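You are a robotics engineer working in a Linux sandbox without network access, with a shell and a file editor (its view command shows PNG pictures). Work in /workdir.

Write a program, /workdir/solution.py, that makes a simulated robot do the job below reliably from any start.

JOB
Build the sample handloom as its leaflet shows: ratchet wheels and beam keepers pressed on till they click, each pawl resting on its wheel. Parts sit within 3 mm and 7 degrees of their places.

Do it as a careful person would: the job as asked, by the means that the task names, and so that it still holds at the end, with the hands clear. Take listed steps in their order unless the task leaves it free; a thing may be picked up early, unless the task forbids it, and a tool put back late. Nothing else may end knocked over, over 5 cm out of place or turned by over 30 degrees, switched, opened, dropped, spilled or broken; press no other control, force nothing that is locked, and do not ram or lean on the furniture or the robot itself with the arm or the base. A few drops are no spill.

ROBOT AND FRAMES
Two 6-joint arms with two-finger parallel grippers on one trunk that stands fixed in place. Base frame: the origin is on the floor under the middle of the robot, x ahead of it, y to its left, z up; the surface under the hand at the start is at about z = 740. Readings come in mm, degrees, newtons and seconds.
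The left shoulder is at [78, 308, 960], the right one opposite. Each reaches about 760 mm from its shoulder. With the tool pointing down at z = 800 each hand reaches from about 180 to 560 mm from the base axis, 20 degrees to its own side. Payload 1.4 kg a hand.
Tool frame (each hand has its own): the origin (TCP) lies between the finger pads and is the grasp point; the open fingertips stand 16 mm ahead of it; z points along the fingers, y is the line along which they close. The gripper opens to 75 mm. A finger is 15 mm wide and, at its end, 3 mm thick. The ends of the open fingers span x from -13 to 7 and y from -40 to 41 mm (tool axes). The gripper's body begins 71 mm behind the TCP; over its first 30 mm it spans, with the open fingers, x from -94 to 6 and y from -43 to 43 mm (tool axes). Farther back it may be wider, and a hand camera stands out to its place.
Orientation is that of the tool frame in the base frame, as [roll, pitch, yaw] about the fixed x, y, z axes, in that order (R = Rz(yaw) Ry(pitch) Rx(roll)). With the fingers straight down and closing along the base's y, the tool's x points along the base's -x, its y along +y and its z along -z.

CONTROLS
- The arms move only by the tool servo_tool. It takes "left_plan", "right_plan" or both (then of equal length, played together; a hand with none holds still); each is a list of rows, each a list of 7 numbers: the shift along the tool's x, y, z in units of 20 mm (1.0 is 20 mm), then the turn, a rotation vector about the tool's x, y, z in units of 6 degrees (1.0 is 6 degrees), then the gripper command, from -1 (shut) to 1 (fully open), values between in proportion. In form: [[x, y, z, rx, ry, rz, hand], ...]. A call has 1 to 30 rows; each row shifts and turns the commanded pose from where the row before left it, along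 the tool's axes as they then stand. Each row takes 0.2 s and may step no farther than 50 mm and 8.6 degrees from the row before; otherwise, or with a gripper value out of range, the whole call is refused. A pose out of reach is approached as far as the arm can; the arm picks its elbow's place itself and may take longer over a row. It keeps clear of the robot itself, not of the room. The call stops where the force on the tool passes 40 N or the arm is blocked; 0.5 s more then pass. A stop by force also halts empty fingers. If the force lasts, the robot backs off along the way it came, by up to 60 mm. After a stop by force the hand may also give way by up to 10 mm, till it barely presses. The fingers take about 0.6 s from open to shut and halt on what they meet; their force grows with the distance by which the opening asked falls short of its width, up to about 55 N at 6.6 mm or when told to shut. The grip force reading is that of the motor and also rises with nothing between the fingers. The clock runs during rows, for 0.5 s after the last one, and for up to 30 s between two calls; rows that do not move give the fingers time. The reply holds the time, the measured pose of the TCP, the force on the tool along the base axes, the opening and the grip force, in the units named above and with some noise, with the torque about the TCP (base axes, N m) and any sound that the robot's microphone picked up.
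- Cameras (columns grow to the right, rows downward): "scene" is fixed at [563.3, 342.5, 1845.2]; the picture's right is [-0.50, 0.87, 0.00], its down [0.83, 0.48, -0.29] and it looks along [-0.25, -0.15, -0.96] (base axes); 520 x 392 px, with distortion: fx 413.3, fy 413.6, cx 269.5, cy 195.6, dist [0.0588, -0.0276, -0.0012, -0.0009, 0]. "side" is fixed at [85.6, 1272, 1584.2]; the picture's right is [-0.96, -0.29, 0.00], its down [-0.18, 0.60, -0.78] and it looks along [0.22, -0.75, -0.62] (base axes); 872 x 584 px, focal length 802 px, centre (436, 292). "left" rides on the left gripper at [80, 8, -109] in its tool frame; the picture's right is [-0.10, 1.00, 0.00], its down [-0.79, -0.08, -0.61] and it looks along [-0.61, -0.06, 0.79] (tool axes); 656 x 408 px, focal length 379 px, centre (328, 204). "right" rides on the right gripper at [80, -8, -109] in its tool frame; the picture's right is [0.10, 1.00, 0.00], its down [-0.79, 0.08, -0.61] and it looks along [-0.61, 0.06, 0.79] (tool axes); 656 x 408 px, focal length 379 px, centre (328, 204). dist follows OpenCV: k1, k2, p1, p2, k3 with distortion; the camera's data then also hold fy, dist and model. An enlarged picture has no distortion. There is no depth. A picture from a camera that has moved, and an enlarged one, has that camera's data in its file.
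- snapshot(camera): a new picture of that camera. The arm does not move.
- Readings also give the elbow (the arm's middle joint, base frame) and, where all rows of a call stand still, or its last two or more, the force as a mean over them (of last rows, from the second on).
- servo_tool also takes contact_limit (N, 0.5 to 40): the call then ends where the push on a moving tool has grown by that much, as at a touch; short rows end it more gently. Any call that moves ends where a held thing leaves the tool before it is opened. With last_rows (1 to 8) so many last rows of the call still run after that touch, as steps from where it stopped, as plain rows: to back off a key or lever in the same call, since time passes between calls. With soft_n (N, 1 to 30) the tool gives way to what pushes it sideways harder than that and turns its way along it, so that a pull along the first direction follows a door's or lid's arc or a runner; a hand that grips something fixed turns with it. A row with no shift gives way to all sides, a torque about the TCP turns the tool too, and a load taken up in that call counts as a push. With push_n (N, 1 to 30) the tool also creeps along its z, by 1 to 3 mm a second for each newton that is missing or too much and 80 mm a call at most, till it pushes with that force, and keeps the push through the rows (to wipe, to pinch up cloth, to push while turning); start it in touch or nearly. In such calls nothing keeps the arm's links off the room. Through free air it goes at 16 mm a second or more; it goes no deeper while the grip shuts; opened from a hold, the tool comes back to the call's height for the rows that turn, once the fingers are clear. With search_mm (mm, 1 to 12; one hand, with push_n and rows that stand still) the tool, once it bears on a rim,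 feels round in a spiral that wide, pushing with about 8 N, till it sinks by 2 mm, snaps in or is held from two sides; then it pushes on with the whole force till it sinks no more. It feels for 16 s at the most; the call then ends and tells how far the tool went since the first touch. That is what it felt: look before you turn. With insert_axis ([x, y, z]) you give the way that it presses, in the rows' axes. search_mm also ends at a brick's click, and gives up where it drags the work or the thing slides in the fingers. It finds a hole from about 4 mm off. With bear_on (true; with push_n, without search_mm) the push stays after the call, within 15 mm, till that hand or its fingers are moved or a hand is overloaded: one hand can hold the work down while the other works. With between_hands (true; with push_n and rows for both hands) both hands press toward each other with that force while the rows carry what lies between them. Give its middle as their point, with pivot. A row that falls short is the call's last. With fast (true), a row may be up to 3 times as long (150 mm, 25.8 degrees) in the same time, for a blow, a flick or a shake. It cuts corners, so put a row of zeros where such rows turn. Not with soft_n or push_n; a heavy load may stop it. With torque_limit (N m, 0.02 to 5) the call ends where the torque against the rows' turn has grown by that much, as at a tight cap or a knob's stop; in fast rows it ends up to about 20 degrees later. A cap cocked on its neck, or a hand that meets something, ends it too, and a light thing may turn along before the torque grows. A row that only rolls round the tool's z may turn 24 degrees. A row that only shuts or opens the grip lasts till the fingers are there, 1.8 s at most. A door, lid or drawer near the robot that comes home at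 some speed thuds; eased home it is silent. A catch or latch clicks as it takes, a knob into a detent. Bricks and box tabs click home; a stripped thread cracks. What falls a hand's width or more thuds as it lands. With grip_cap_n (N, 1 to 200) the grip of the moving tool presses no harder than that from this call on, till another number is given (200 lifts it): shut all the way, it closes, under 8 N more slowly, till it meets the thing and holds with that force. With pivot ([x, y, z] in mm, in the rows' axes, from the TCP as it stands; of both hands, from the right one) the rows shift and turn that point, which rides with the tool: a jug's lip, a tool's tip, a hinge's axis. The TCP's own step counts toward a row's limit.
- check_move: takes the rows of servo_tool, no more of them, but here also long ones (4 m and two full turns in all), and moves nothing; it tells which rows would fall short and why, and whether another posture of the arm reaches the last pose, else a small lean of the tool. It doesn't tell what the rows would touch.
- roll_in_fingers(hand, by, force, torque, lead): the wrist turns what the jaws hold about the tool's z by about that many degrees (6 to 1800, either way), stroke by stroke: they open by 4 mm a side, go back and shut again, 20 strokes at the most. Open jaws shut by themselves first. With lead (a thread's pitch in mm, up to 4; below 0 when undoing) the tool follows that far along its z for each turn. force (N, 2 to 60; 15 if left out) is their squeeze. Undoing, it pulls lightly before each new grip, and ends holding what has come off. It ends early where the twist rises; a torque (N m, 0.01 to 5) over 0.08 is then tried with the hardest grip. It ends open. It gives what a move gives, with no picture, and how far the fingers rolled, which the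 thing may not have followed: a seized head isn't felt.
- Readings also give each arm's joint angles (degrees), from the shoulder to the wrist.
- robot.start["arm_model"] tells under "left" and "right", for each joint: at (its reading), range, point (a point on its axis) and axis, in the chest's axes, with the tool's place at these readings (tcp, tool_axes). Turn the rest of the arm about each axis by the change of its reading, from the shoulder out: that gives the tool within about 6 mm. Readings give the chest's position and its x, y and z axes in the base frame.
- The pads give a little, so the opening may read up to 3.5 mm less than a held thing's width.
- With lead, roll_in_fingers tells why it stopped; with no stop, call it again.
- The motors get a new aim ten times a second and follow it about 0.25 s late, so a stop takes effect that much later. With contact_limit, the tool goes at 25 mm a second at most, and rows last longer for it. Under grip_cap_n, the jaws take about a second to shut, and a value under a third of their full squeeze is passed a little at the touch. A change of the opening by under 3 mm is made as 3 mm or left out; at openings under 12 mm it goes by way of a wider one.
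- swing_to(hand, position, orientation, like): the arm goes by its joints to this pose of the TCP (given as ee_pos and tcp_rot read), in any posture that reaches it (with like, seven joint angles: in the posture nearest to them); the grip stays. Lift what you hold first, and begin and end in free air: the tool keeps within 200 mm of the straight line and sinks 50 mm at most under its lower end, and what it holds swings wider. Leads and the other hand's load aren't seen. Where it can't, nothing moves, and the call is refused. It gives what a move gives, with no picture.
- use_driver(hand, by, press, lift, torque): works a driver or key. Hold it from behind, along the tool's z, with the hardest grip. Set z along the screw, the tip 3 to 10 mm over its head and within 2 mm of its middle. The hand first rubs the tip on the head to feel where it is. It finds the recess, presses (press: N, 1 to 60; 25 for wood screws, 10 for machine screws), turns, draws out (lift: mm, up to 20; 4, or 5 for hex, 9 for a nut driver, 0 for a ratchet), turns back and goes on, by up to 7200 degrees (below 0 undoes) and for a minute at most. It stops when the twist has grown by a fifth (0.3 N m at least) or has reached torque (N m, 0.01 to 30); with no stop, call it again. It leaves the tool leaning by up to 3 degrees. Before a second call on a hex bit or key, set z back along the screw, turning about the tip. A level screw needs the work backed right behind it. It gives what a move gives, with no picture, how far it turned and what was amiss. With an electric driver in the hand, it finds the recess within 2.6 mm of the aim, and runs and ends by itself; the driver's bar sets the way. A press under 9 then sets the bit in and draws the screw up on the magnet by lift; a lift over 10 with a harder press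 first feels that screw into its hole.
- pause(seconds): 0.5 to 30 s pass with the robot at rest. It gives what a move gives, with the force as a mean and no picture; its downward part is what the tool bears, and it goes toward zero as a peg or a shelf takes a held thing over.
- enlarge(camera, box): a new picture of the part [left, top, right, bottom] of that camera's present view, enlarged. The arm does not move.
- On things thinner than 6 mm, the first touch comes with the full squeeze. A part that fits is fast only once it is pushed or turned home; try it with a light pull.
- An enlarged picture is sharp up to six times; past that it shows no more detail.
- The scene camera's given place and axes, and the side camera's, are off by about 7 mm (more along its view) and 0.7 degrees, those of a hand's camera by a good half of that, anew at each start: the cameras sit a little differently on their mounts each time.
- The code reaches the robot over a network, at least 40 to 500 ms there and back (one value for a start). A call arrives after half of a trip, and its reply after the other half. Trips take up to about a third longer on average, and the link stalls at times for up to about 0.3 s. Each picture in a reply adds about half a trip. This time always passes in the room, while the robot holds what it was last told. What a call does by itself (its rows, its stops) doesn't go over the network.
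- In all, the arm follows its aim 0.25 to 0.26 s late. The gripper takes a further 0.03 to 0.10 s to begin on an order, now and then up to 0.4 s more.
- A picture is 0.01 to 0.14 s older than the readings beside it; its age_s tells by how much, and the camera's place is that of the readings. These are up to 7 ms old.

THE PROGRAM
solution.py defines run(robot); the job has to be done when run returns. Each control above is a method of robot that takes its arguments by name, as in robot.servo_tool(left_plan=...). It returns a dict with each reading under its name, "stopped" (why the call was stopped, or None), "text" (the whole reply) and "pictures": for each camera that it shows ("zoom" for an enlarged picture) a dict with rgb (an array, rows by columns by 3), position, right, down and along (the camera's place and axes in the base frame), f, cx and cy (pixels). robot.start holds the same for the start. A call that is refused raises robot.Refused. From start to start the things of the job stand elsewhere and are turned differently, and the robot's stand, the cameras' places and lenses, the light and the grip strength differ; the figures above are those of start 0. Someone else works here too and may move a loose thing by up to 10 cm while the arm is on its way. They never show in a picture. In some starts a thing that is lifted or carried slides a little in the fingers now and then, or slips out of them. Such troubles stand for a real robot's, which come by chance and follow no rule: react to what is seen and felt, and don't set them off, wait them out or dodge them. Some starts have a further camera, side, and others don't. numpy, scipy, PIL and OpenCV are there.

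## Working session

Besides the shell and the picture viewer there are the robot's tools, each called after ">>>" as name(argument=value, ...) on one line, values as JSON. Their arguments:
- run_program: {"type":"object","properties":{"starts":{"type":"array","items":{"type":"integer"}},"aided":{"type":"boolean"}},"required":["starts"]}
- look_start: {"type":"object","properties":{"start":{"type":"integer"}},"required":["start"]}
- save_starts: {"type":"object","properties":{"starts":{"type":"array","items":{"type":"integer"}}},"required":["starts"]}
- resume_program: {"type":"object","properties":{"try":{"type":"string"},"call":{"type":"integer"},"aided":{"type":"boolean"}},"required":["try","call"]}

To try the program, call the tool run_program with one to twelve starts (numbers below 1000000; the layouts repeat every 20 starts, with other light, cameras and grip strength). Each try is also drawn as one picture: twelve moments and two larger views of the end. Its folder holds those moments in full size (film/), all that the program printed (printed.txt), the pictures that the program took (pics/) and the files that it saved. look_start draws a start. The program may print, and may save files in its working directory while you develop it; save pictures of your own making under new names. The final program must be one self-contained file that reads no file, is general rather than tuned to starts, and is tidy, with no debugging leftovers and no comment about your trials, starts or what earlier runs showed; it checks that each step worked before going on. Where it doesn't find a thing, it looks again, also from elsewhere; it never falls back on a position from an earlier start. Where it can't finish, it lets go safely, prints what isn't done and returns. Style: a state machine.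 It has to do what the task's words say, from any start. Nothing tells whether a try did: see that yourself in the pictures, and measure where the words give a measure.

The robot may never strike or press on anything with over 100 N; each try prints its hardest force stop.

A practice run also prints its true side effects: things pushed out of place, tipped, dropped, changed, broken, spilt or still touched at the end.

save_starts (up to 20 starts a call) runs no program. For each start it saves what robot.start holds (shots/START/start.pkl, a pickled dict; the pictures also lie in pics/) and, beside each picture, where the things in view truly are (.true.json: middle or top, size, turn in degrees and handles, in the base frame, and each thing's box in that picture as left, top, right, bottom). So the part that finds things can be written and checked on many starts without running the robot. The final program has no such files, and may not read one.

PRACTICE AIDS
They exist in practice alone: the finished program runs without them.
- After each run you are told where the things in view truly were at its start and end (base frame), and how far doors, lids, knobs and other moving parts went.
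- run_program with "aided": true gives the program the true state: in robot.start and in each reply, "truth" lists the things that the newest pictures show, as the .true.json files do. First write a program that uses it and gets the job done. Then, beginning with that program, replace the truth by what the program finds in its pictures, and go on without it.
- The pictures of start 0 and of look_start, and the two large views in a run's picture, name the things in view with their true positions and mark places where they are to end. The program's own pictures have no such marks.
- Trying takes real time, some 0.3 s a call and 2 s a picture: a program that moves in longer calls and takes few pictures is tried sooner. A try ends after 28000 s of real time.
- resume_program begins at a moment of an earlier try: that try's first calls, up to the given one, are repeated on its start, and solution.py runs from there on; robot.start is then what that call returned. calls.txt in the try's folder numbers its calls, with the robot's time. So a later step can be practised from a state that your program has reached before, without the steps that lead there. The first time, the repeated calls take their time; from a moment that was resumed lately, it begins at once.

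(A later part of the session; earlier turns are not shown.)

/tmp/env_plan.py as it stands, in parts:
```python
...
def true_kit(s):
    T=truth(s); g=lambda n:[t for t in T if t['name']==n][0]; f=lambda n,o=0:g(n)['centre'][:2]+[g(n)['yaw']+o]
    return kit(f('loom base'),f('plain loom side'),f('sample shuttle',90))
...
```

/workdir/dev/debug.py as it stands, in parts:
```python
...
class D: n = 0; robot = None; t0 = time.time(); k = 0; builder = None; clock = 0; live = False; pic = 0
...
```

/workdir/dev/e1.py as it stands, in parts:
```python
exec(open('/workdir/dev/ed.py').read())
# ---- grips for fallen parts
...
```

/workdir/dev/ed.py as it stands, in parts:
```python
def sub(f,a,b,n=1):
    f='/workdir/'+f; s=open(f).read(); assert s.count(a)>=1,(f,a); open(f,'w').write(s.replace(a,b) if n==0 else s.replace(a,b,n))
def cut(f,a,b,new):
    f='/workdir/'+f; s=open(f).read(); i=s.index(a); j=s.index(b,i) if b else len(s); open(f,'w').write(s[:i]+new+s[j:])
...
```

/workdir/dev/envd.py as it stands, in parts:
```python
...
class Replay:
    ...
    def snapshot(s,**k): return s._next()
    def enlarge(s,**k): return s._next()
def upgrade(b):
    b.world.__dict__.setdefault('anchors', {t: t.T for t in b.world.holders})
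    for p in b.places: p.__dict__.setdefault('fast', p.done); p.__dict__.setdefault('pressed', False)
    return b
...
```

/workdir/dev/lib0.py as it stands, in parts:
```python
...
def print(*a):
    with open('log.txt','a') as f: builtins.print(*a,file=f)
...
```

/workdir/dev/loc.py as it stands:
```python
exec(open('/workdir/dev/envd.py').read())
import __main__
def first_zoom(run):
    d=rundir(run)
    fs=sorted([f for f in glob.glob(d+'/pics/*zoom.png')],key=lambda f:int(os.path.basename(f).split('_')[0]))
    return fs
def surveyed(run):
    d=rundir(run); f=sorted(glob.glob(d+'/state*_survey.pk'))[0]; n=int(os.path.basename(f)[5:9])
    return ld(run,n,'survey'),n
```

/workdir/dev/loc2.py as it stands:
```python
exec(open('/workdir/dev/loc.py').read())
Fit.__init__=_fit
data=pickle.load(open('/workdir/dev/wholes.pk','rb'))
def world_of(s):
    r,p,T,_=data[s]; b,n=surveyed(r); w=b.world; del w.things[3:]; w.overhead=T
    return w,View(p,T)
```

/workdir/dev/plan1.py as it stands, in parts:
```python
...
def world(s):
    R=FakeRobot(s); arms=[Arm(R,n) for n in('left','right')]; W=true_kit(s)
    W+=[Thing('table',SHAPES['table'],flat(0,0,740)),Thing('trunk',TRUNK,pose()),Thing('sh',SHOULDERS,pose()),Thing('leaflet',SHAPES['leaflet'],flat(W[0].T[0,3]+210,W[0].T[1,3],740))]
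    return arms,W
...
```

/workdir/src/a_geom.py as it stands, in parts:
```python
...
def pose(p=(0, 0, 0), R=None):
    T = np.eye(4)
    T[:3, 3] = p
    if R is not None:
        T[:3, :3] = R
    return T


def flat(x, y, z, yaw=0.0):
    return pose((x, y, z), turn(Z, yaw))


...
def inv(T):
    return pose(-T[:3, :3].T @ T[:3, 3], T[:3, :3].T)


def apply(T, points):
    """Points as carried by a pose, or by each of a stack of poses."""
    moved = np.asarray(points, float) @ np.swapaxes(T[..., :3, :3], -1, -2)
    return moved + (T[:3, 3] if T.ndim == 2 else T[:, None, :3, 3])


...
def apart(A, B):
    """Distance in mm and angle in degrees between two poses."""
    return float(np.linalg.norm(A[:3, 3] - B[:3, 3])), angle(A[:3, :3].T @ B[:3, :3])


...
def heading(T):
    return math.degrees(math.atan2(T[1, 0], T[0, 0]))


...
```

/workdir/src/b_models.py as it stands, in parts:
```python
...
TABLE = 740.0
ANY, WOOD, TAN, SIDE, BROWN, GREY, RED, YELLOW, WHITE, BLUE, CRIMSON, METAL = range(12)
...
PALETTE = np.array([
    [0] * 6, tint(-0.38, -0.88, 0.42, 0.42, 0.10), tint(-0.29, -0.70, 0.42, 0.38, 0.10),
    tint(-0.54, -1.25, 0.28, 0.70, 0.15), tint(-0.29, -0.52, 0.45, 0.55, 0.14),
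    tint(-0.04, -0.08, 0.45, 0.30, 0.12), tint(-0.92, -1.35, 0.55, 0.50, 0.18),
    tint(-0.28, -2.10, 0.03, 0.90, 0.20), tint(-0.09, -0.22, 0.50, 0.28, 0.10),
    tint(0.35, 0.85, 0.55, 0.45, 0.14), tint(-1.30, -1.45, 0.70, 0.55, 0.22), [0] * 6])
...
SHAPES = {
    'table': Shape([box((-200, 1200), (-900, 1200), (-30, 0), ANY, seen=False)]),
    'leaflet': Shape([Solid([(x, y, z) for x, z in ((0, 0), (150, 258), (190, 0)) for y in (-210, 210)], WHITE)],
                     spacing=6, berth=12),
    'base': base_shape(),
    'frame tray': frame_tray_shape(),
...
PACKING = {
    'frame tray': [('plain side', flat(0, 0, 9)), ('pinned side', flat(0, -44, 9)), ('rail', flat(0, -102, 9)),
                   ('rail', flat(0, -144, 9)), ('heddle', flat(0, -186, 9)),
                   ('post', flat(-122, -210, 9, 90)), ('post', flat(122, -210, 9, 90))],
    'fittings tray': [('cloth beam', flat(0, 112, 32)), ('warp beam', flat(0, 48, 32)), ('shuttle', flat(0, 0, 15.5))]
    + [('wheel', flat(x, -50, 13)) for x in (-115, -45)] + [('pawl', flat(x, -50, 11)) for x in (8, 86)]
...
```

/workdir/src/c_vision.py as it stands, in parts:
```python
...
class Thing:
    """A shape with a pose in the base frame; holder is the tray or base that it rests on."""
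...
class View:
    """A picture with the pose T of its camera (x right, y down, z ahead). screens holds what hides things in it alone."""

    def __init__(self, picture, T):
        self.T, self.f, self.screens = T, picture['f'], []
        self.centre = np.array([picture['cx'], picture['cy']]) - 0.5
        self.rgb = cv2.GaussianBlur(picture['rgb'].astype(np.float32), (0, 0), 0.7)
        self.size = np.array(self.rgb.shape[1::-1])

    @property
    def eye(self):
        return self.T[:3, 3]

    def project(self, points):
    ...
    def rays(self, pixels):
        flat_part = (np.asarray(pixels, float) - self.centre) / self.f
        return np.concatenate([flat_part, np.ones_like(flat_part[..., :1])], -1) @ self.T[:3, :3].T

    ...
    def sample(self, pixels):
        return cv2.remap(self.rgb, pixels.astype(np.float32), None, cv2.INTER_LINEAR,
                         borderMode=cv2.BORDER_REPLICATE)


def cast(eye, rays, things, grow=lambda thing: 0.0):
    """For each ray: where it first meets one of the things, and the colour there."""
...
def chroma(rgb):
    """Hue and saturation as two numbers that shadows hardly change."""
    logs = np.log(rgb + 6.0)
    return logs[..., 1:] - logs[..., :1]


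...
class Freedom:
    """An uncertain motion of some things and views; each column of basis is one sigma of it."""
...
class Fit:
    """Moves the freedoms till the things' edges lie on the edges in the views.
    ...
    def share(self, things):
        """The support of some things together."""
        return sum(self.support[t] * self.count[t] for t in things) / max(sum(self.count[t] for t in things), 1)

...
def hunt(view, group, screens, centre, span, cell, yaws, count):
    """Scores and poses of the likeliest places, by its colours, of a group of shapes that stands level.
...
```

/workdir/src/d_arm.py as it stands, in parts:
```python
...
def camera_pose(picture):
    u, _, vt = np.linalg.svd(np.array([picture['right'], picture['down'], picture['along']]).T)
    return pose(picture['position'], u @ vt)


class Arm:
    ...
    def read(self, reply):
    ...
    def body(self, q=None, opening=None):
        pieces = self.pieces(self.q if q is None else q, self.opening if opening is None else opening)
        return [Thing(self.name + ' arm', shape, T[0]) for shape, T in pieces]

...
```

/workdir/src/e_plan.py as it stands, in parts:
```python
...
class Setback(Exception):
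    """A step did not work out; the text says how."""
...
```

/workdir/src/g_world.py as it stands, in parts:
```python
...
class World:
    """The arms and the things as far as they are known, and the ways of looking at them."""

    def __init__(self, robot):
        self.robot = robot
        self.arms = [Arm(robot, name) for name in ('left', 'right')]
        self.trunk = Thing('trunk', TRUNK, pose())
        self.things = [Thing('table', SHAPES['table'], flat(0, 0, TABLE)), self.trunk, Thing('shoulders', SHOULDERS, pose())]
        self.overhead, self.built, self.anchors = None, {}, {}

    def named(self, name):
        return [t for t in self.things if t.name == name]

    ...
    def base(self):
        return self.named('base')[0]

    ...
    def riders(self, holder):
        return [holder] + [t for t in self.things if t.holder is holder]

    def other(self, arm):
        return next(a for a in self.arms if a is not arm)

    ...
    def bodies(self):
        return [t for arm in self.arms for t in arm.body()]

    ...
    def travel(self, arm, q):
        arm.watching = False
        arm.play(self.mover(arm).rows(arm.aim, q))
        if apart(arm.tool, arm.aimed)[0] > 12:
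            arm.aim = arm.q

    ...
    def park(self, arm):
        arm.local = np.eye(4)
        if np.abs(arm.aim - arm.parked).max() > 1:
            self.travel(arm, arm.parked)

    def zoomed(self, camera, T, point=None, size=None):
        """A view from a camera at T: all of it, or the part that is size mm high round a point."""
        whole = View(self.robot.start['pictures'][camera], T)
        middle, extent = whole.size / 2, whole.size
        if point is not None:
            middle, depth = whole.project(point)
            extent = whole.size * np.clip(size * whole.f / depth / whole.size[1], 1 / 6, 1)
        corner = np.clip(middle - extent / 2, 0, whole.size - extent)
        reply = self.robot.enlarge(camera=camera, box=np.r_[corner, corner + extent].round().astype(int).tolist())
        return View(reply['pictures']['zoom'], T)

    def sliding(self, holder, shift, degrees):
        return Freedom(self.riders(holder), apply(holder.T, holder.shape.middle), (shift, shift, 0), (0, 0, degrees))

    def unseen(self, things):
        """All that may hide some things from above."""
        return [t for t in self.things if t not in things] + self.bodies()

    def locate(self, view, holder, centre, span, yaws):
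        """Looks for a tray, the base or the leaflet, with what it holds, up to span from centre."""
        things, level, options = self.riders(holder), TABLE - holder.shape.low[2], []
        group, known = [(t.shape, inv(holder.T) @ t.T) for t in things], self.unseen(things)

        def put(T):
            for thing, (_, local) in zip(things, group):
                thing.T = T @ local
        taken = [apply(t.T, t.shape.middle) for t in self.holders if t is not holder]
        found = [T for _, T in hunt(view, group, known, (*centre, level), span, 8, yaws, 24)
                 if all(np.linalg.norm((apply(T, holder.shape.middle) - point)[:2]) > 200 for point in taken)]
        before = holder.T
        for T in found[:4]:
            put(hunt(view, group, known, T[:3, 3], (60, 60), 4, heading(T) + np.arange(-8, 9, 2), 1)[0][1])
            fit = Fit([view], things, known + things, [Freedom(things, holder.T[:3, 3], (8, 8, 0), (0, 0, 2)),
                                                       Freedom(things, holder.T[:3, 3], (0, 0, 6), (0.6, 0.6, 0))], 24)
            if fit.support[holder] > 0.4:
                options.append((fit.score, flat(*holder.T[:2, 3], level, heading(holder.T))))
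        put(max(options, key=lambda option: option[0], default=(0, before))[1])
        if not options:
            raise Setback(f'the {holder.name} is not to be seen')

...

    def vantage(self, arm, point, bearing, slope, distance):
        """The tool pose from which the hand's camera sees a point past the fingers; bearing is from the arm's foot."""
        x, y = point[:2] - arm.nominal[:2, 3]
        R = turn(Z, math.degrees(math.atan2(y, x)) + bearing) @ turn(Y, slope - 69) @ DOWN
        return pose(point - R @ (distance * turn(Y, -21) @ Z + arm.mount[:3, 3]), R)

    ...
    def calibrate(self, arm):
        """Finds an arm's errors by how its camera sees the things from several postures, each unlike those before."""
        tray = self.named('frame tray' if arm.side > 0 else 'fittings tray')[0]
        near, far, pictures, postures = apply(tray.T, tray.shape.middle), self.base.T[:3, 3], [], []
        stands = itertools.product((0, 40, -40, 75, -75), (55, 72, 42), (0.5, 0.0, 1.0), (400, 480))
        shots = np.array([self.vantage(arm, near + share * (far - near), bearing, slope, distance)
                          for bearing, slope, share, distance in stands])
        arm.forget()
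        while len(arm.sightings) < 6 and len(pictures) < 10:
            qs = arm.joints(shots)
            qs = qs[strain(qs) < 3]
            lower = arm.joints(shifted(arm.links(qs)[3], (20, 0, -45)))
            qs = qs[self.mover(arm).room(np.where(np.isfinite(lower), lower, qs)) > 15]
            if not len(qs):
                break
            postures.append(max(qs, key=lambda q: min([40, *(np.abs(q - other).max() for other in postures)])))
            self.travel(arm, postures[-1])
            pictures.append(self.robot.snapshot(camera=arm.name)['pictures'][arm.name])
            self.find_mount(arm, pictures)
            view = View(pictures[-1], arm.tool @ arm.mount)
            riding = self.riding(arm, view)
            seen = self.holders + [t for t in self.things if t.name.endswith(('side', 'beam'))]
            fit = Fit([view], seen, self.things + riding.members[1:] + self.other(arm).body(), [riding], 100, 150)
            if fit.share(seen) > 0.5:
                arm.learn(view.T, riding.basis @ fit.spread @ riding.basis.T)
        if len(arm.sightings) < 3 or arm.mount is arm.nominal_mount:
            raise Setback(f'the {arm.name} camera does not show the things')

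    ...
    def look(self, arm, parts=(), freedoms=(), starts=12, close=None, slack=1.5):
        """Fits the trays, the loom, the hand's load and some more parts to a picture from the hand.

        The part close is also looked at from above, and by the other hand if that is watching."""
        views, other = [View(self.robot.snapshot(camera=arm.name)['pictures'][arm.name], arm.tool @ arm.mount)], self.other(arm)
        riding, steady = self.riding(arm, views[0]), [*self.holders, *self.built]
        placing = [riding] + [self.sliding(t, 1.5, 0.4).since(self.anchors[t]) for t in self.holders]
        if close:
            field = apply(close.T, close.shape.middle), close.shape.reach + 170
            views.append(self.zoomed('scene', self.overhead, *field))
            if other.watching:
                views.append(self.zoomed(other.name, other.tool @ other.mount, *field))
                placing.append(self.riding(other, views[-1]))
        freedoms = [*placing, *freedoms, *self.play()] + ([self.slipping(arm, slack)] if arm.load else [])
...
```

```bash
cd /workdir && cat src/d_arm.py
```

```text
# ---------------------------------------------------------------- the arms

OPEN = 75.0
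TIP = np.array([0, 0, 16.0])
WRIST, LENS = np.array([-44, 0, -166.3]), np.array([80, 0, -109.0])
DOWN = np.diag([-1.0, 1, -1])
UPPER_ARM, FOREARM, WRIST_DROP = np.array([0, 0, 264.0]), np.array([-60, 0, 245.0]), np.array([0, 0, 74.0])
STIFFNESS = np.array([80, 80, 80, 12, 10, 10]) * 1000.0
LOWEST, HIGHEST = np.array([-120, -85, 22, -87, -85, -116]), np.array([120, 115, 170, 87, 85, 116])


def finger_shape(s):
    """In the tool's axes, with the pad on the plane y = 0."""
    def cut(back, thick):
        return [(x, s * y, 15.8 - back) for x in (6.1, -5.5 - 0.84 * back) for y in (0.04 * back - 0.4, thick)]
    cuts = [cut(0, 2.3), cut(28, 7.0), cut(52, 17.1), cut(72, 25.6)]
    lines = [(cuts[0][0], cuts[0][1]), (cuts[0][1], cuts[1][1]), (cuts[1][1], cuts[2][1]), (cut(8, 0)[2], cuts[2][2])]
    solids = [Solid(a + b, GREY, seen=False) for a, b in ((cuts[0], cuts[1]), (cuts[1], cuts[3]))]
    return Shape(solids + [box((-94, 6), (0, s * 26), (-71, -54), GREY, seen=False)],
                 lines=lines, spacing=1.5, fringe=1.0)


def robot_shape(solids, berth=8.0):
    return Shape(solids, fringe=4.0, berth=berth, spacing=6)


FINGERS = mirrored(finger_shape)
PALM = robot_shape([box((-94, 6), (-43, 43), (-86, -60), ANY)], berth=3.0)
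HAND = robot_shape([rod((-44, 0, 0), Z, (-200, -86), 30, ANY), box((-100, -70), (-22, 22), (-125, -86), ANY),
                    box((-14, 75), (-12, 12), (-131, -116), ANY), box((70, 106), (-22, 22), (-140, -103), ANY)], berth=6.0)
LINKS = [robot_shape([rod(ORIGIN, Z, (0, 295), 36, ANY)]),
         robot_shape([rod((-45, 0, 0), Z, (-30, 275), 44, ANY)]),
         robot_shape([box((-35, 35), (-40, 40), (-45, 32), ANY), rod((0, 0, -74), X, (20, 100), 34, ANY)])]
TRUNK = Shape([box((-70, 160), (-440, 440), (810, 860), ANY)], spacing=8, berth=5.0)
SHOULDERS = robot_shape([rod((-15, 0, 0), Z, (860, 1500), 30, ANY)]
                        + mirrored(lambda s: rod((65, s * 300, 0), Z, (860, 1000), 55, ANY)))


def frames(q):
    """For rows of joint angles: the poses of upper arm, forearm, wrist and tool, from the arm's foot."""
    T = np.tile(np.eye(4), (4, len(q), 1, 1))
    swing = turns(Z, q[:, 0])
    R = [swing @ turns(Y, pitch) for pitch in (q[:, 1], q[:, 1:3].sum(1), q[:, 1:4].sum(1) - 180)]
    T[:, :, :3, :3] = R + [R[2] @ turns(X, q[:, 4]) @ turns(Z, q[:, 5]) @ DOWN]
    T[0, :, :3, 3] = swing @ (20 * X)
    for k, reach in enumerate((R[0] @ UPPER_ARM, R[1] @ FOREARM, -R[2] @ WRIST_DROP - T[3, :, :3, :3] @ WRIST)):
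        T[k + 1, :, :3, 3] = T[k, :, :3, 3] + reach
    return T


def angles(T, spare=0.0):
    """Joint angles for a stack of tool poses given from the arm's foot; nan where over spare mm out of reach."""
    wrist = T[:, :3, 3] + T[:, :3, :3] @ WRIST
    swing = np.degrees(np.arctan2(wrist[:, 1], wrist[:, 0]))
    R = turns(Z, -swing) @ T[:, :3, :3] @ DOWN
    pitch, roll, spin = np.arctan2(R[:, 0, 2], R[:, 2, 2]), np.arcsin(-R[:, 1, 2].clip(-1, 1)), np.arctan2(*R[:, 1, :2].T)
    out = np.hypot(wrist[:, 0], wrist[:, 1]) - 20 + WRIST_DROP[2] * np.sin(pitch)
    up = wrist[:, 2] + WRIST_DROP[2] * np.cos(pitch)
    a, b, span = UPPER_ARM[2], np.linalg.norm(FOREARM), np.hypot(out, up)
    cosine = np.clip((span ** 2 - a * a - b * b) / (2 * a * b), -1, 0.992 if spare else 1)
    bend = np.where(span < a + b + spare, np.arccos(cosine), np.nan)
    shoulder = np.arctan2(out, up) - np.arctan2(b * np.sin(bend), a + b * np.cos(bend))
    elbow = bend + math.atan2(-FOREARM[0], FOREARM[2])
    return np.column_stack([swing, np.degrees([shoulder, elbow, pitch + math.pi - shoulder - elbow, roll, spin]).T])


def strain(q):
    """Grows as joints near their stops; inf beyond them."""
    room = np.nan_to_num(np.minimum(q - LOWEST, HIGHEST - q), nan=-1)
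    return np.where(room.min(-1) > 0, (np.maximum(1 - room / 22, 0) ** 2).sum(-1) * 4, np.inf)


def hand_pieces(tools, opening):
    """The two fingers, the palm and the rest of a hand, each with its poses for a stack of tool poses."""
    half = tools[:, :3, 1] * np.reshape(opening, (-1, 1)) / 2
    return [(FINGERS[0], shifted(tools, -half)), (FINGERS[1], shifted(tools, half)), (PALM, tools), (HAND, tools)]


def camera_pose(picture):
    u, _, vt = np.linalg.svd(np.array([picture['right'], picture['down'], picture['along']]).T)
    return pose(picture['position'], u @ vt)


class Arm:
    """One arm. All poses are true ones: the readings are put right by what its camera has seen."""

    # Sigmas of the joints' offsets in degrees, and of the foot's shift in mm and its lean in degrees.
    DOUBT = np.array([1.5, 1.5, 1.5, 3, 3, 3, 10, 10, 6, 0.4, 0.4])

    def __init__(self, robot, name):
        self.robot, self.name, self.side = robot, name, 1 if name == 'left' else -1
        self.nominal, self.parked = pose((60, self.side * 300, 960)), np.array([self.side * 95.0, -15, 105, 60, 0, 0])
        self.forget()
        self.load, self.grip, self.flush, self.width = None, None, None, 0.0
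        self.asked, self.squeeze = OPEN, 200
        self.clicked = self.watching = False
        self.read(robot.start)
        self.aim = self.q
        self.mount = self.nominal_mount = inv(self.tool) @ camera_pose(robot.start['pictures'][name])

    def forget(self):
        self.errors, self.spread = np.zeros(11), np.diag(self.DOUBT ** 2)
        self.sightings, self.local = [], np.eye(4)

    def read(self, reply):
        self.reply = reply
        R = Rotation.from_euler('xyz', reply[self.name + '_tcp_rot'], degrees=True).as_matrix()
        self.q = angles((inv(self.nominal) @ pose(reply[self.name + '_ee_pos'], R))[None], np.inf)[0]
        self.opening = reply[self.name + '_opening']
        self.force = np.array(reply[self.name + '_contact_force'])
        heard = str(reply.get('heard'))
        self.clicked = (self.clicked or 'snap' in heard or 'click' in heard) and 'pop' not in heard
        self.carry()

    def carry(self):
        if self.load:
            self.load.T = self.tool @ self.grip

    def foot(self, errors):
        return self.nominal @ pose(errors[6:9], rot(np.radians([errors[9], errors[10], 0])))

    def links(self, q):
        return self.local @ self.foot(self.errors) @ frames(np.atleast_2d(q) + self.errors[:6])

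    def joints(self, T, spare=0.0):
        """The readings at which the tool stands at a pose, or at each of a stack of poses."""
        q = angles((inv(self.local @ self.foot(self.errors)) @ T).reshape(-1, 4, 4), spare) - self.errors[:6]
        return q.reshape(T.shape[:-2] + (6,))

    @property
    def tool(self):
        return self.links(self.q)[3, 0]

    @property
    def aimed(self):
        return self.links(self.aim)[3, 0]

    @property
    def raised(self):
        """The readings with the hand drawn up from where it is."""
        return np.r_[self.q[0], self.parked[1:5], self.q[5]]

    def pieces(self, q, opening):
        """The arm's shapes, each with its poses for the rows of q: the hand's first, the upper arm last."""
        links = self.links(q)
        return hand_pieces(links[3], opening) + list(zip(LINKS, links))[::-1]

    def body(self, q=None, opening=None):
        pieces = self.pieces(self.q if q is None else q, self.opening if opening is None else opening)
        return [Thing(self.name + ' arm', shape, T[0]) for shape, T in pieces]

    def camera(self, q, errors):
        return self.foot(errors) @ frames(q[None] + errors[:6])[3, 0] @ self.mount

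    def camera_doubt(self):
        """A root of the covariance of where the camera is, as a twist about the TCP."""
        here, pivot = inv(self.camera(self.q, self.errors)), self.tool[:3, 3]
        J = np.array([untwist(self.camera(self.q, self.errors + 0.1 * e) @ here, pivot) * 10 for e in np.eye(11)]).T
        return np.linalg.cholesky(J @ self.spread @ J.T + np.diag(np.r_[[1.5] * 3, [0.005] * 3] ** 2))

    @property
    def unfamiliar(self):
        """Whether the arm stands free in a posture unlike those that its errors were found in."""
        return all(np.abs(q - self.q).max() > 22 for q, *_ in self.sightings) and apart(self.tool, self.aimed)[0] < 4

    def learn(self, seen, covariance):
        """Takes in one more true pose of the camera, and solves for the arm's errors anew."""
        noise = covariance + np.diag(np.r_[[0.8] * 3, [0.003] * 3] ** 2)
        self.sightings.append((self.q, seen, self.tool[:3, 3], np.linalg.inv(np.linalg.cholesky(noise))))

        def misses(errors):
            return np.concatenate([weight @ untwist(T @ inv(self.camera(q, errors)), pivot)
                                   for q, T, pivot, weight in self.sightings] + [errors / self.DOUBT])
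        best = least_squares(misses, self.errors, loss='soft_l1', f_scale=2.0, max_nfev=20)
        self.errors, self.spread = best.x, np.linalg.inv(best.jac.T @ best.jac)

    def play(self, qs, pressing=False):
        """Runs through rows of joint angles. An arm that presses on something may well be blocked by it."""
        poses = frames(np.vstack([self.aim, qs]))[3]
        steps = np.linalg.inv(poses[:-1]) @ poses[1:]
        rows = np.column_stack([steps[:, :3, 3] / 20, np.degrees(rotvec(steps)) / 6,
                                np.full(len(steps), 2 * self.asked / OPEN - 1)])
        for first in range(0, len(rows), 30):
            plan = {self.name + '_plan': rows[first:first + 30].tolist()}
            self.read(self.robot.servo_tool(**plan, grip_cap_n=self.squeeze))
            if self.reply['stopped']:
                self.aim = self.q
                if pressing and 'blocked' in self.reply['stopped']:
                    return
                raise Setback(f'the {self.name} arm was stopped: {self.reply["stopped"]}')
        self.aim = qs[-1]

    def towards(self, T):
        """The readings for a pose or a stack of poses, or for as near to them as the stretched arm gets."""
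        q = self.joints(T, 15.0)
        if not np.isfinite(q).all():
            raise Setback('the way is out of reach')
        return q

    def slide(self, goal, step=12.0):
        """Moves the aim straight to goal; against something that holds it, the tool stays behind and presses."""
        self.play(self.towards(line(self.aimed, goal, step)))

    def settle(self, goal, within=1.0, tries=4):
        """In free air: goes straight to goal, and trims away what the joints' friction leaves."""
        self.slide(goal)
        for _ in range(tries):
            distance, turned = apart(self.tool, goal)
            if distance < within and turned < 0.5 * within:
                break
            self.aim = self.towards(between(goal, self.tool, 0.7))
            self.slide(goal)

    def levers(self, point, q):
        """How a point that rides with the tool moves, in mm for a radian of each joint."""
        tools = self.links(np.vstack([q, q + np.eye(6)]))[3]
        return np.degrees(apply(tools[1:], apply(inv(tools[0]), [point]))[:, 0] - point)

    def compliance(self, point):
        """How far such a point gives way, in mm for each newton."""
        levers = self.levers(point, self.q)
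        return levers.T / STIFFNESS @ levers

    def strained(self, tool, pushes):
        """The aim with which the soft joints, held at the pose tool, push with some forces, each at its point."""
        q = self.towards(tool)
        return q + sum(np.degrees(self.levers(point, q) @ force / STIFFNESS) for point, force in pushes)

    def bear(self, tool, pushes):
        goal = np.clip(self.strained(tool, pushes), LOWEST, HIGHEST)
        distance, turned = apart(self.aimed, self.links(goal)[3, 0])
        rows = max(distance / 4, turned / 2, np.abs(goal - self.aim).max() / 2.5)
        self.play(np.linspace(self.aim, goal, 2 + int(rows))[1:], pressing=True)

    def jaws(self, opening, squeeze=200):
        self.asked, self.squeeze = float(np.clip(opening, 0, OPEN)), squeeze
        self.play(np.tile(self.aim, (3 if squeeze == 200 else 6, 1)))

    def relax(self):
        """Takes the aim back to where the tool is, and forgets a load that is no longer between the fingers."""
        self.bear(self.tool, [])
        self.jaws(self.asked, self.squeeze)
        if self.opening < self.width - 4:
            self.load = None

    def seize(self, goal, opening, width):
        """Brings the fingers to a pose and shuts them. Tells whether they met something of that width."""
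        self.jaws(opening)
        self.settle(goal @ pose(-18 * Z), 1.5)
        self.settle(goal)
        self.jaws(0)
        return -5 < self.opening - width < 2.5

    def take(self, part, grip):
        self.load, self.grip, self.flush, self.width, part.holder = part, grip, grip, self.opening, None

    @property
    def burden(self):
        """The newtons that draw the tool down from its aim."""
        return (self.aimed[2, 3] - self.tool[2, 3]) / self.compliance(self.tool[:3, 3])[2, 2]

    def set_down(self, most):
        """Lowers the load by up to so many mm, till it rests on something. In the first 12, the joints' friction turns round."""
        self.slide(shifted(self.aimed, -12 * Z), step=4.0)
        lag = self.tool[2, 3] - self.aimed[2, 3]
        for _ in np.arange(12, most, 4.0):
            self.slide(shifted(self.aimed, -4 * Z))
            if self.tool[2, 3] - self.aimed[2, 3] > lag + 5.5:
                break
        self.slide(shifted(self.tool, -2 * Z), step=5.0)

    def let_go(self, opening):
        """Opens the fingers and draws them back."""
        self.load = None
        self.jaws(opening)
        self.slide(self.aimed @ pose(-45 * Z), step=8.0)
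```

```bash
cd /workdir && cat dev/debug.py; cat dev/ed.py; cat dev/sum.sh
```

```text
# ================================================================ DEV ONLY
import pickle, io, os, time, builtins, traceback, base64, zlib
np.set_printoptions(precision=1, suppress=True, linewidth=200)
_SH = dict(SHAPES); _SH.update(F0=FINGERS[0], F1=FINGERS[1], PALM=PALM, HAND=HAND, L0=LINKS[0], L1=LINKS[1], L2=LINKS[2], TRUNK=TRUNK, SHO=SHOULDERS)
_ID = {id(v): k for k, v in _SH.items()}
class D: n = 0; robot = None; t0 = time.time(); k = 0; builder = None; clock = 0; live = False; pic = 0
def log(*a):
    if not D.live: return builtins.print(*a)
    with open('log.txt', 'a') as f: builtins.print(D.n, *a, file=f)
class _P(pickle.Pickler):
    def persistent_id(s, o):
        if id(o) in _ID: return 'S' + _ID[id(o)]
        if isinstance(o, Spy): return 'robot'
        if isinstance(o, type) and globals().get(o.__name__) is o: return 'C' + o.__name__
class _U(pickle.Unpickler):
    def persistent_load(s, k): return D.robot if k == 'robot' else _SH[k[1:]] if k[0] == 'S' else globals()[k[1:]]
View.screens = []
def dumps(o):
    b = io.BytesIO(); _P(b, 2).dump(o); return zlib.compress(b.getvalue())
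def loads(b): return _U(io.BytesIO(zlib.decompress(b))).load()
def _slim(r): return {k: v for k, v in r.items() if k not in ('pictures', 'arm_model', 'truth')}
class Spy:
    def __init__(s, r): s.r = r; s.start = r.start; s.Refused = r.Refused; s.truth = r.start.get('truth')
    def __getattr__(s, name):
        f = getattr(s.r, name)
        def call(**kw):
            D.n += 1
            r = f(**kw)
            if r.get('truth'): s.truth = r['truth']
            if r.get('pictures'): D.pic = D.n; open('piclist.txt', 'a').write('%d\n' % D.n)
            D.clock = r.get('clock', D.clock)
            t = r.get('text', '')
            if r.get('stopped'): log('   STOPPED', r['stopped'])
            odd = [l for l in t.split('\n') if not l.startswith(('left_', 'right_', 'chest', 'left j', 'right j', 'clock'))]
            odd = [l for l in odd if not l.startswith(('stops so far', 'stopped in'))]
            if odd and name == 'servo_tool': log('   TEXT', odd, {k: v for k, v in r.items() if not k.startswith(('left', 'right', 'chest', 'clock', 'text', 'pictures', 'truth'))})
            with open('calls.pk', 'ab') as o: pickle.dump((D.n, name, kw, _slim(r)), o)
            return r
        return call
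_read = Arm.read
def _read2(s, r): _read(s, _slim(r))
Arm.read = _read2
def overlay(fit, view, gamma=.7):
    im = np.ascontiguousarray((255 * (view.rgb[:, :, ::-1] / 255) ** gamma).astype(np.uint8))
    for m in fit.marks:
        if m.view is view:
            for p, t in zip(m.pixels, m.trust): cv2.circle(im, tuple(int(round(c * 16)) for c in p), 14, (0, 255, 0) if t > .55 else (0, 0, 255), -1, cv2.LINE_AA, 4)
    return im
_fit = Fit.__init__
def _fit2(s, views, things, scene, freedoms, *a, **k):
    before = {t: t.T for t in list(things) + list(views)}; t0 = time.time()
    _fit(s, views, things, scene, freedoms, *a, **k)
    D.fit = s
    if getattr(D, 'quiet', False): return
    def mv(t):
        p = apply(before[t], t.shape.middle) if isinstance(t, Thing) else before[t][:3, 3]
        d = untwist(t.T @ inv(before[t]), p); return '%s %.1f' % (d[:3], np.degrees(np.linalg.norm(d[3:])))
    D.k += 1; own = [f.members[0] for f in freedoms if len(f.members) == 1 and f.basis.shape[1] == 6]
    log('   fit', D.k, 'W' if len(a) > 1 and a[:2] == (64, 160) else '', 'sc %.0f' % s.score, 'cam', mv(views[0]), '|', ' | '.join('%s %.2f/%d %s' % (t.name, s.support[t], s.count[t], mv(t) if i < 2 or t in own else '') for i, t in enumerate([t for t in things if s.count[t] or t in own])), '%.1fs' % (time.time() - t0))
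    if D.live:
        for i, v in enumerate(views[::-1][:3 if len(views) < 4 and D.n > 33 else 1]): cv2.imwrite('f%04d_%d.jpg' % (D.k, D.pic - i), overlay(s, v), [1, 80])
    D.fit = s
Fit.__init__ = _fit2
_play = Arm.play
def _play2(s, qs, **k):
    ok = _play(s, qs, **k)
    if D.live:
        with open('joints.pk', 'ab') as o: pickle.dump((D.n, s.name, np.array(qs), s.q, s.force, k), o)
    return ok
Arm.play = _play2
_look = World.look
def _look2(s, *a, **k):
    if D.live: open('look%04d.pk' % (D.n + 1), 'wb').write(dumps((s, a, k)))
    return _look(s, *a, **k)
World.look = _look2
def _wrap(name):
    f = getattr(Builder, name)
    def state(s, *a, **k):
        if D.live:
            open('state%04d_%s.pk' % (D.n, name), 'wb').write(dumps((s, name, D.n, D.k)))
            log('==', name, getattr(getattr(s, 'place', None), 'kind', ''), 'clock %.0f real %.0f' % (D.clock, time.time() - D.t0))
            if STOP and STOP(s, name): raise KeyboardInterrupt
        try: return f(s, *a, **k)
        except Setback as e: log('   SETBACK', e); raise
        except (ValueError, D.robot.Refused if hasattr(D.robot, 'Refused') else ValueError) as e: log('   SETBACK ERROR', traceback.format_exc()); raise
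        finally:
            if name == 'check' and s.part in s.world.built:
                w = s.world; log('   placed', *('%.1f' % v for v in apart(s.part.T, w.base.T @ w.built[s.part])))
                log('   play', ' '.join('%s%s' % (t.name[:4], (inv(w.base.T) @ t.T)[:3, 3] - T[:3, 3]) for t, T in w.built.items() if D.fit.count.get(t, 0) > 30))
    state.__name__ = name
    setattr(Builder, name, state)
import re as _re, inspect as _in
for _n in STATES: _wrap(_n)
def run(robot):
    D.robot = Spy(robot); D.live = True; D.t0 = time.time()
    try:
        if RESUME:
            b, name, D.n, D.k = loads(base64.b64decode(RESUME))
            D.robot.start = dict(robot.start, pictures={c: dict(p, rgb=np.zeros(p['rgb'], np.uint8)) for c, p in CAMS.items()})
            for old, new in zip(sum(b.steps, []), sum(leaflet_steps(), [])): old.fitting, old.T, old.home, old.settling = new.fitting, new.T, new.home, new.settling
            for p in b.places:
                if p.done and p.kind == 'pawl': b.world.built[p.part] = min(p.home @ kind_of('pawl').alike, key=lambda T: apart(T, b.world.built[p.part])[1])
            for a in b.world.arms: a.__dict__.setdefault('squeeze', 200); a.__dict__.setdefault('width', a.opening)
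            b.world.__dict__.setdefault('anchors', {t: t.T for t in b.world.holders})
            for p in b.places: p.__dict__.setdefault('fast', p.done); p.__dict__.setdefault('pressed', False)
            for k, v in dict(setbacks=0, misses=[], rested=None, inspections=0, hauls=0, swapped=False).items(): b.__dict__.setdefault(k, v)
            if 'holding' not in b.__dict__:
                b.holding = next((l for l in [*b.legs, b.giving] if l and l.arm.load), None)
                if name not in ('insert', 'release'): b.insertion = None
            if getattr(b, 'insertion', None) and b.place: b.insertion.fitting = b.place.fitting
        else:
            b, name = Builder(D.robot), 'rise'
        D.builder = b
        if EXPERIMENT: EXPERIMENT(b, name)
        else: b.run(getattr(b, name))
    except KeyboardInterrupt: log('stopped on purpose')
    except Exception: log(traceback.format_exc()); builtins.print(traceback.format_exc()[-100:])
    log('END clock %.0f real %.0f' % (D.clock, time.time() - D.t0))
def true_of(name,near):
    ts=[t for t in (D.robot.truth or []) if name in t['name']]
    return min(ts,key=lambda t:np.linalg.norm(np.array(t['centre'])-near)) if ts else None
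def show(I,tag='',truth=False):
    a=I.arm; R=inv(I.frame)@a.tool@a.grip@inv(I.seated)@I.frame; t=''
    if truth:
        a.robot.snapshot(camera=a.name); t=true_of(a.load.name.split()[-1],a.load.T[:3,3]); t=t and (t['centre'],t['foot_top_z'],t['yaw'],t['tilt'])
    log(tag,'at',I.where(),'tilt',np.degrees(rotvec(R)),'F',a.force@I.frame[:3,:3],t)
def extra(a): return [l for l in a.reply['text'].split('\n') if not l.startswith(('left_','right_','chest','left j','right j'))]

def _trace(name, cls=Insertion):
    f = getattr(cls, name)
    def g(s, *a, **k):
        r = f(s, *a, **k)
        if name == 'lead': show(s, '      L')
        elif name == 'bear': show(s, '      B%.0f%s' % (a[0], np.array(a[1]) if len(a) > 1 else ''))
        elif name == 'measure': show(s, '    measure shift %s' % s.shift)
        elif name == 'hover': show(s, '    hover %s' % s.signs)
        elif name == 'attempt': log('    ATTEMPT', s.part.name, r)
        return r
    setattr(cls, name, g)
for _n in ('lead', 'bear', 'hover', 'measure', 'attempt'): _trace(_n)
_trace('attempt', Threading)
_cb = Press.bear
def _cb2(s, f):
    _cb(s, f); a = s.arm
    log('      C%d' % f, 'tip', s.where() - s.foothold, 'open', a.opening, 'F', a.force @ s.world.base.T[:3, :3], 'off %.0f %.1f' % apart(a.tool, a.aimed), a.clicked)
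Press.bear = _cb2

def _tr(cls, name, fmt):
    f = getattr(cls, name)
    def g(s, *a, **k):
        r = f(s, *a, **k)
        if name == 'guesses': r = list(r)
        log('   ' + name.upper(), fmt(s, r, *a)); return r
    setattr(cls, name, g)
_tr(Search, 'guesses', lambda s, r, v, c: (c, ['%.2f %s' % (x, T[:3, 3]) for x, T in sorted(r, key=lambda g: -g[0])[:1]]))
_tr(Search, 'examine', lambda s, r, g: ('%.2f' % r[0], 'from', g[:3, 3], 'to', r[1][:3, 3], 'up', r[1][2, :3].round(2).tolist()))
_tr(Builder, 'effort', lambda s, r, T: '%s %.0f %.1f' % (T[:2, 3], heading(T), r))
_tr(Planner, 'plan', lambda s, r, *a: '%s %.1f %s' % (s.part.name, r[0], [(l.arm.name, l.ending) for l in r[1]]))

_ident = Search.identify
def _ident2(s, views, guess):
    live, D.live, quiet = D.live, False, getattr(D, 'quiet', False)
    if live:
        pack = [(dict(v.__dict__, rgb=None), cv2.imencode('.png', v.rgb.round().astype(np.uint8))[1]) for v in views]
        open('ident%04d.pk' % D.n, 'wb').write(dumps((s, pack, guess, D.robot.truth)))
    D.quiet = True; t0 = time.time()
    try:
        r = _ident(s, views, guess); keep = s.part.T; s.polish(views, r[1]); s.part.T = keep
    finally: D.live, D.quiet = live, quiet
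    if live:
        log('   ident %.0fs' % (time.time() - t0), [(int((m.trust > .55).sum()), len(m.trust)) for m in D.fit.marks])
        cv2.imwrite('z_id%04d.jpg' % D.n, np.hstack([cv2.resize(overlay(D.fit, v), (int(300 * v.size[0] / v.size[1]), 300)) for v in views]), [1, 80])
    return r
Search.identify = _ident2
def sub(f,a,b,n=1):
    f='/workdir/'+f; s=open(f).read(); assert s.count(a)>=1,(f,a); open(f,'w').write(s.replace(a,b) if n==0 else s.replace(a,b,n))
def cut(f,a,b,new):
    f='/workdir/'+f; s=open(f).read(); i=s.index(a); j=s.index(b,i) if b else len(s); open(f,'w').write(s[:i]+new+s[j:])
A,B,C,D,E,F,G,H=['src/'+x+'.py' for x in 'a_geom b_models c_vision d_arm e_plan f_loom g_world h_build'.split()]
#!/bin/bash
for d in /workdir/runs/$1_start*; do echo "-- ${d##*start}: $(grep -E 'ATTEMPT|placed|SETB|STOPP|Error' $d/log.txt | sed -E 's/ +/ /g; s/ATTEMPT //; s/(\.[0-9])[0-9]+/\1/g; s/ True/+/; s/ False/-/; s/^[0-9]+ placed/=/; s/ (side|beam)//' | cut -c1-90 | tr '\n' ';' | sed 's/;=/=/g' | cut -c1-${2:-700})"; done
```

```bash
cd /workdir && python3 - <<'EOF'
exec(open('/workdir/dev/ed.py').read())
sub(C,'''    """A picture with the pose T of its camera (x right, y down, z ahead). screens holds what hides things in it alone."""

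    def __init__(self, picture, T):
        self.T, self.f, self.screens = T, picture['f'], []
''','''    """A picture with the pose T of its camera (x right, y down, z ahead), and with that camera's tinge taken off.

    screens holds what hides things in this view alone."""

    def __init__(self, picture, T, tinge=(0, 0)):
        self.T, self.f, self.tinge, self.screens = T, picture['f'], tinge, []
''')
sub(C,"cv2.GaussianBlur(picture['rgb'].astype(np.float32), (0, 0), 0.7)","cv2.GaussianBlur((picture['rgb'] / np.exp([0, *tinge])).astype(np.float32), (0, 0), 0.7)")
sub(G,"""        self.overhead, self.built, self.anchors = None, {}, {}
""","""        self.overhead, self.built, self.anchors = None, {}, {}
        self.tinges = {camera: [(0, 0)] for camera in ('scene', 'left', 'right')}
""")
sub(G,'''    def zoomed(self, camera''','''    def view(self, camera, picture, T):
        return View(picture, T, np.median(self.tinges[camera][1:] or self.tinges[camera], axis=0))

    def balance(self, camera, view):
        """Learns about a camera's tinge by how a view shows the trays."""
        pixels = view.size * np.random.default_rng(0).random((1, 3000, 2))
        tan = cast(view.eye, view.rays(pixels[0]), self.things + self.bodies())[1] == TAN
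        if tan.sum() > 30:
            self.tinges[camera].append(view.tinge + np.median(chroma(view.sample(pixels)[0, tan]), axis=0) - PALETTE[TAN, :2])

    def zoomed(self, camera''')
sub(G,"{camera: [(0, 0)] for camera in","{camera: [] for camera in")
sub(G,"np.median(self.tinges[camera][1:] or self.tinges[camera], axis=0)","np.median(self.tinges[camera] or [(0, 0)], axis=0)")
sub(G,"return View(reply['pictures']['zoom'], T)","return self.view(camera, reply['pictures']['zoom'], T)")
cut(G,"    def locate(self","    def vantage(",'''    def overviews(self):
        """Views of the table: from above with the arms out of the way, and then from each hand high up."""
        for arm in self.arms:
            self.park(arm)
        yield self.zoomed('scene', self.overhead)
        for arm, swing in itertools.product(self.arms, (30, -15)):
            self.travel(arm, np.r_[arm.side * swing, arm.parked[1:]])
            view = self.zoomed(arm.name, arm.tool @ arm.mount)
            view.screens = arm.body()[:3]
            self.park(arm)
            yield view

    def put(self, holder, T):
        motion = T @ inv(holder.T)
        for thing in self.riders(holder):
            thing.T = motion @ thing.T

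    def try_at(self, view, holder, T):
        """Fits a big thing, with what it holds, from about the pose T. Tells how well it shows, and its pose."""
        things, before = self.riders(holder), holder.T
        self.put(holder, T)
        freedoms = [Freedom(things, T[:3, 3], (8, 8, 0), (0, 0, 2)), Freedom(things, T[:3, 3], (0, 0, 6), (1.2, 1.2, 0))]
        fit = Fit([view], things, self.things + self.bodies(), freedoms, 24)
        count, found = sum(fit.count.values()), flat(*holder.T[:2, 3], T[2, 3], heading(holder.T))
        self.put(holder, before)
        return fit.share(things) * count / (count + 20), found

    def sightings(self, view, holder, centre, span, yaws):
        """Yields the poses that a big thing may have in a view, each with its merit, in ever wider searches."""
        things, level = self.riders(holder), TABLE - holder.shape.low[2]
        group, known = [(t.shape, inv(holder.T) @ t.T) for t in things], self.unseen(things)
        taken = [apply(t.T, t.shape.middle) for t in self.holders if t is not holder]
        rough = [T for _, T in hunt(view, group, known, (*centre, level), span, 8, yaws, 24)
                 if all(np.linalg.norm((apply(T, holder.shape.middle) - point)[:2]) > 200 for point in taken)]
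        for some, count in ((rough[:4], 1), (rough[:10], 3)):
            yield [self.try_at(view, holder, T) for guess in some
                   for _, T in hunt(view, group, known, guess[:3, 3], (60, 60), 4, heading(guess) + np.arange(-8, 9, 2), count)]

    def locate(self, holder, centre, span, yaws):
        """Looks for a tray, the base or the leaflet up to span from centre, till it shows clearly."""
        best = 0.0, None
        for options in (some for view in self.overviews() for some in self.sightings(view, holder, centre, span, yaws)):
            best = max([best, *options], key=lambda option: option[0])
            if best[0] > self.CLEAR:
                break
        if best[0] < 0.45:
            raise Setback(f'the {holder.name} is not to be seen')
        self.put(holder, best[1])

    def survey(self):
        """Finds the big things, and the true pose of the camera above with them. The gaudy fittings come first."""
        del self.things[3:]
        self.overhead = camera_pose(self.robot.start['pictures']['scene'])
        for name, yaws in (('fittings tray', range(0, 360, 8)), ('base', range(0, 180, 8)),
                           ('frame tray', range(0, 360, 8)), ('leaflet', range(-48, 49, 8))):
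            holder = Thing(name, SHAPES[name], pose())
            self.things += [holder] + [Thing(kind, SHAPES[kind], T, holder) for kind, T in PACKING.get(name, [])]
            self.locate(holder, (520, 250), (350, 750), yaws)
            self.balance('scene', self.zoomed('scene', self.overhead))
        views = [self.zoomed('scene', self.overhead)]
        views += [self.zoomed('scene', self.overhead, apply(t.T, t.shape.middle), 380) for t in self.holders]
        big, middle = self.holders + self.named('leaflet'), self.base.T[:3, 3]
        freedoms = [Freedom(views + self.things[3:], middle, (12, 12, 0), (0, 0, 0.7)),
                    Freedom(views, middle, (0, 0, 10), (0.7, 0.7, 0))]
        fit = Fit(views, big + [self.trunk], self.things + self.bodies(), freedoms + [self.sliding(t, 4, 1) for t in big], 64)
        self.overhead, self.anchors = views[0].T, {t: t.T for t in self.holders}
        for holder in (t for t in self.holders if fit.support[t] < 0.55):
            self.refit(holder)

    def refit(self, holder):
        """Looks from above where a tray or the base stands now."""
        for again in (False, True):
            if again:
                self.locate(holder, holder.T[:2, 3], (250, 250), heading(holder.T) + np.arange(-64, 65, 8))
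            view = self.zoomed('scene', self.overhead, apply(holder.T, holder.shape.middle), 420)
            fit = Fit([view], self.riders(holder), self.things + self.bodies(), [self.sliding(holder, 5, 1.5)], 48)
            self.anchors[holder] = holder.T
            if fit.support[holder] > 0.6:
                break

''')
sub(G,'''ways of looking at them."""
''','''ways of looking at them."""

    CLEAR = 0.66
''')
sub(G,"""            view = View(pictures[-1], arm.tool @ arm.mount)
""","""            self.balance(arm.name, View(pictures[-1], arm.tool @ arm.mount))
            view = self.view(arm.name, pictures[-1], arm.tool @ arm.mount)
""")
sub(G,"""        views, other = [View(self.robot.snapshot(camera=arm.name)['pictures'][arm.name], arm.tool @ arm.mount)], self.other(arm)
""","""        picture, other = self.robot.snapshot(camera=arm.name)['pictures'][arm.name], self.other(arm)
        views = [self.view(arm.name, picture, arm.tool @ arm.mount)]
""")
sub('dev/envd.py',"def upgrade(b):\n","def upgrade(b):\n    b.world.__dict__.setdefault('tinges',{c:[] for c in('scene','left','right')})\n")
sub('dev/debug.py',"            b.world.__dict__.setdefault('anchors'","            b.world.__dict__.setdefault('tinges',{c:[] for c in('scene','left','right')})\n            b.world.__dict__.setdefault('anchors'")
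EOF
cat > dev/t.py <<'EOF'
exec(open('/workdir/dev/loc2.py').read())
part=int(sys.argv[1]); tinge=np.array([float(x) for x in sys.argv[2].split(',')]); every=int(sys.argv[3])
class Still:
    def __init__(s,p,start): s.p=p; s.start=start
    def enlarge(s,**k): return {'pictures':{'zoom':s.p}}
del data[1]
_s=World.sightings
def sight(s,*a):
    for k,o in enumerate(_s(s,*a)): D.o.append(o); yield o
World.sightings=sight
World.overviews=lambda s:[s.zoomed('scene',s.overhead)]
for s in sorted(data,key=lambda s:s!=153)[part::every]:
    w,whole=world_of(s); tr={t.name:t.T for t in true_kit(s)}; out='%3d'%s; p=dict(data[s][1]); p['rgb']=(p['rgb']*np.exp([0,*tinge])).clip(0,255).astype(np.uint8); w.robot=Still(p,w.robot.start); t0=time.time()
    for name,yaws in (('fittings tray', range(0, 360, 8)), ('base', range(0, 180, 8)),('frame tray', range(0, 360, 8)),('leaflet', range(-48, 49, 8))):
        holder = Thing(name, SHAPES[name], pose()); D.o=[]
        w.things += [holder] + [Thing(kind, SHAPES[kind], T, holder) for kind, T in PACKING.get(name, [])]
        try: w.locate(holder, (520, 250), (350, 750), yaws)
        except Setback: pass
        w.balance('scene',w.zoomed('scene',w.overhead))
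        o=sorted(sum(D.o,[]),key=lambda x:-x[0]); ref=tr.get(name,o[0][1])
        def ok(T): return np.linalg.norm((T-ref)[:2,3])<45 and abs((heading(T)-heading(ref)+90)%(180 if name=='base' else 360)-90)<5
        bad=max([m for m,T in o if apart(T,o[0][1])[0]>12 or name!='base' and apart(T,o[0][1])[1]>8],default=0)
        out+=' | %s %s %.2f %.2f %d'%(name[:2],'ok' if ok(o[0][1]) else 'WRONG',o[0][0],bad,len(D.o))
    print(out,'|',np.round(np.median(w.tinges['scene'],0),2).tolist(),'%.0fs'%(time.time()-t0),flush=True)
EOF
cat > /tmp/st.py <<'EOF'
import sys,numpy as np
L=[l for l in sys.stdin if l.count('|')==5]; print(len(L))
for k,n in enumerate(('fi','ba','fr','le')):
    R=[l.split('|')[k+1].split() for l in L]; t=np.array([[float(x) for x in r[2:5]] for r in R])
    print(n,'best',np.percentile(t[:,0],[0,5,50]).round(2),'bad',np.percentile(t[:,1],[50,95,100]).round(2),'rounds>1',(t[:,2]>1).sum(),'wrong',[l.split()[0] for l,r in zip(L,R) if r[1]!='ok'])
EOF
(python3 dev/t.py 0 0,0 2 > /tmp/a0.txt 2>&1 &) ; timeout 570 python3 dev/t.py 1 0,0 2 > /tmp/a1.txt 2>&1; sleep 15; head -3 /tmp/a0.txt; cat /tmp/a0.txt /tmp/a1.txt | python3 /tmp/st.py
```

```text
153 | fi ok 0.76 0.21 1 | ba ok 0.81 0.58 1 | fr ok 0.84 0.44 1 | le ok 0.82 0.52 1 | [-0.14, -0.29] 5s
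 11 | fi ok 0.80 0.41 1 | ba ok 0.93 0.60 1 | fr ok 0.85 0.50 1 | le ok 0.86 0.28 1 | [-0.02, -0.08] 5s
 10 | fi ok 0.81 0.45 1 | ba ok 0.91 0.60 1 | fr ok 0.85 0.42 1 | le ok 0.81 0.35 1 | [0.01, 0.03] 5s
94
fi best [0.73 0.76 0.8 ] bad [0.41 0.45 0.48] rounds>1 0 wrong []
ba best [0.72 0.83 0.92] bad [0.6  0.65 0.7 ] rounds>1 0 wrong []
fr best [0.74 0.78 0.84] bad [0.46 0.55 0.63] rounds>1 0 wrong []
le best [0.67 0.75 0.84] bad [0.37 0.71 0.79] rounds>1 1 wrong []
```

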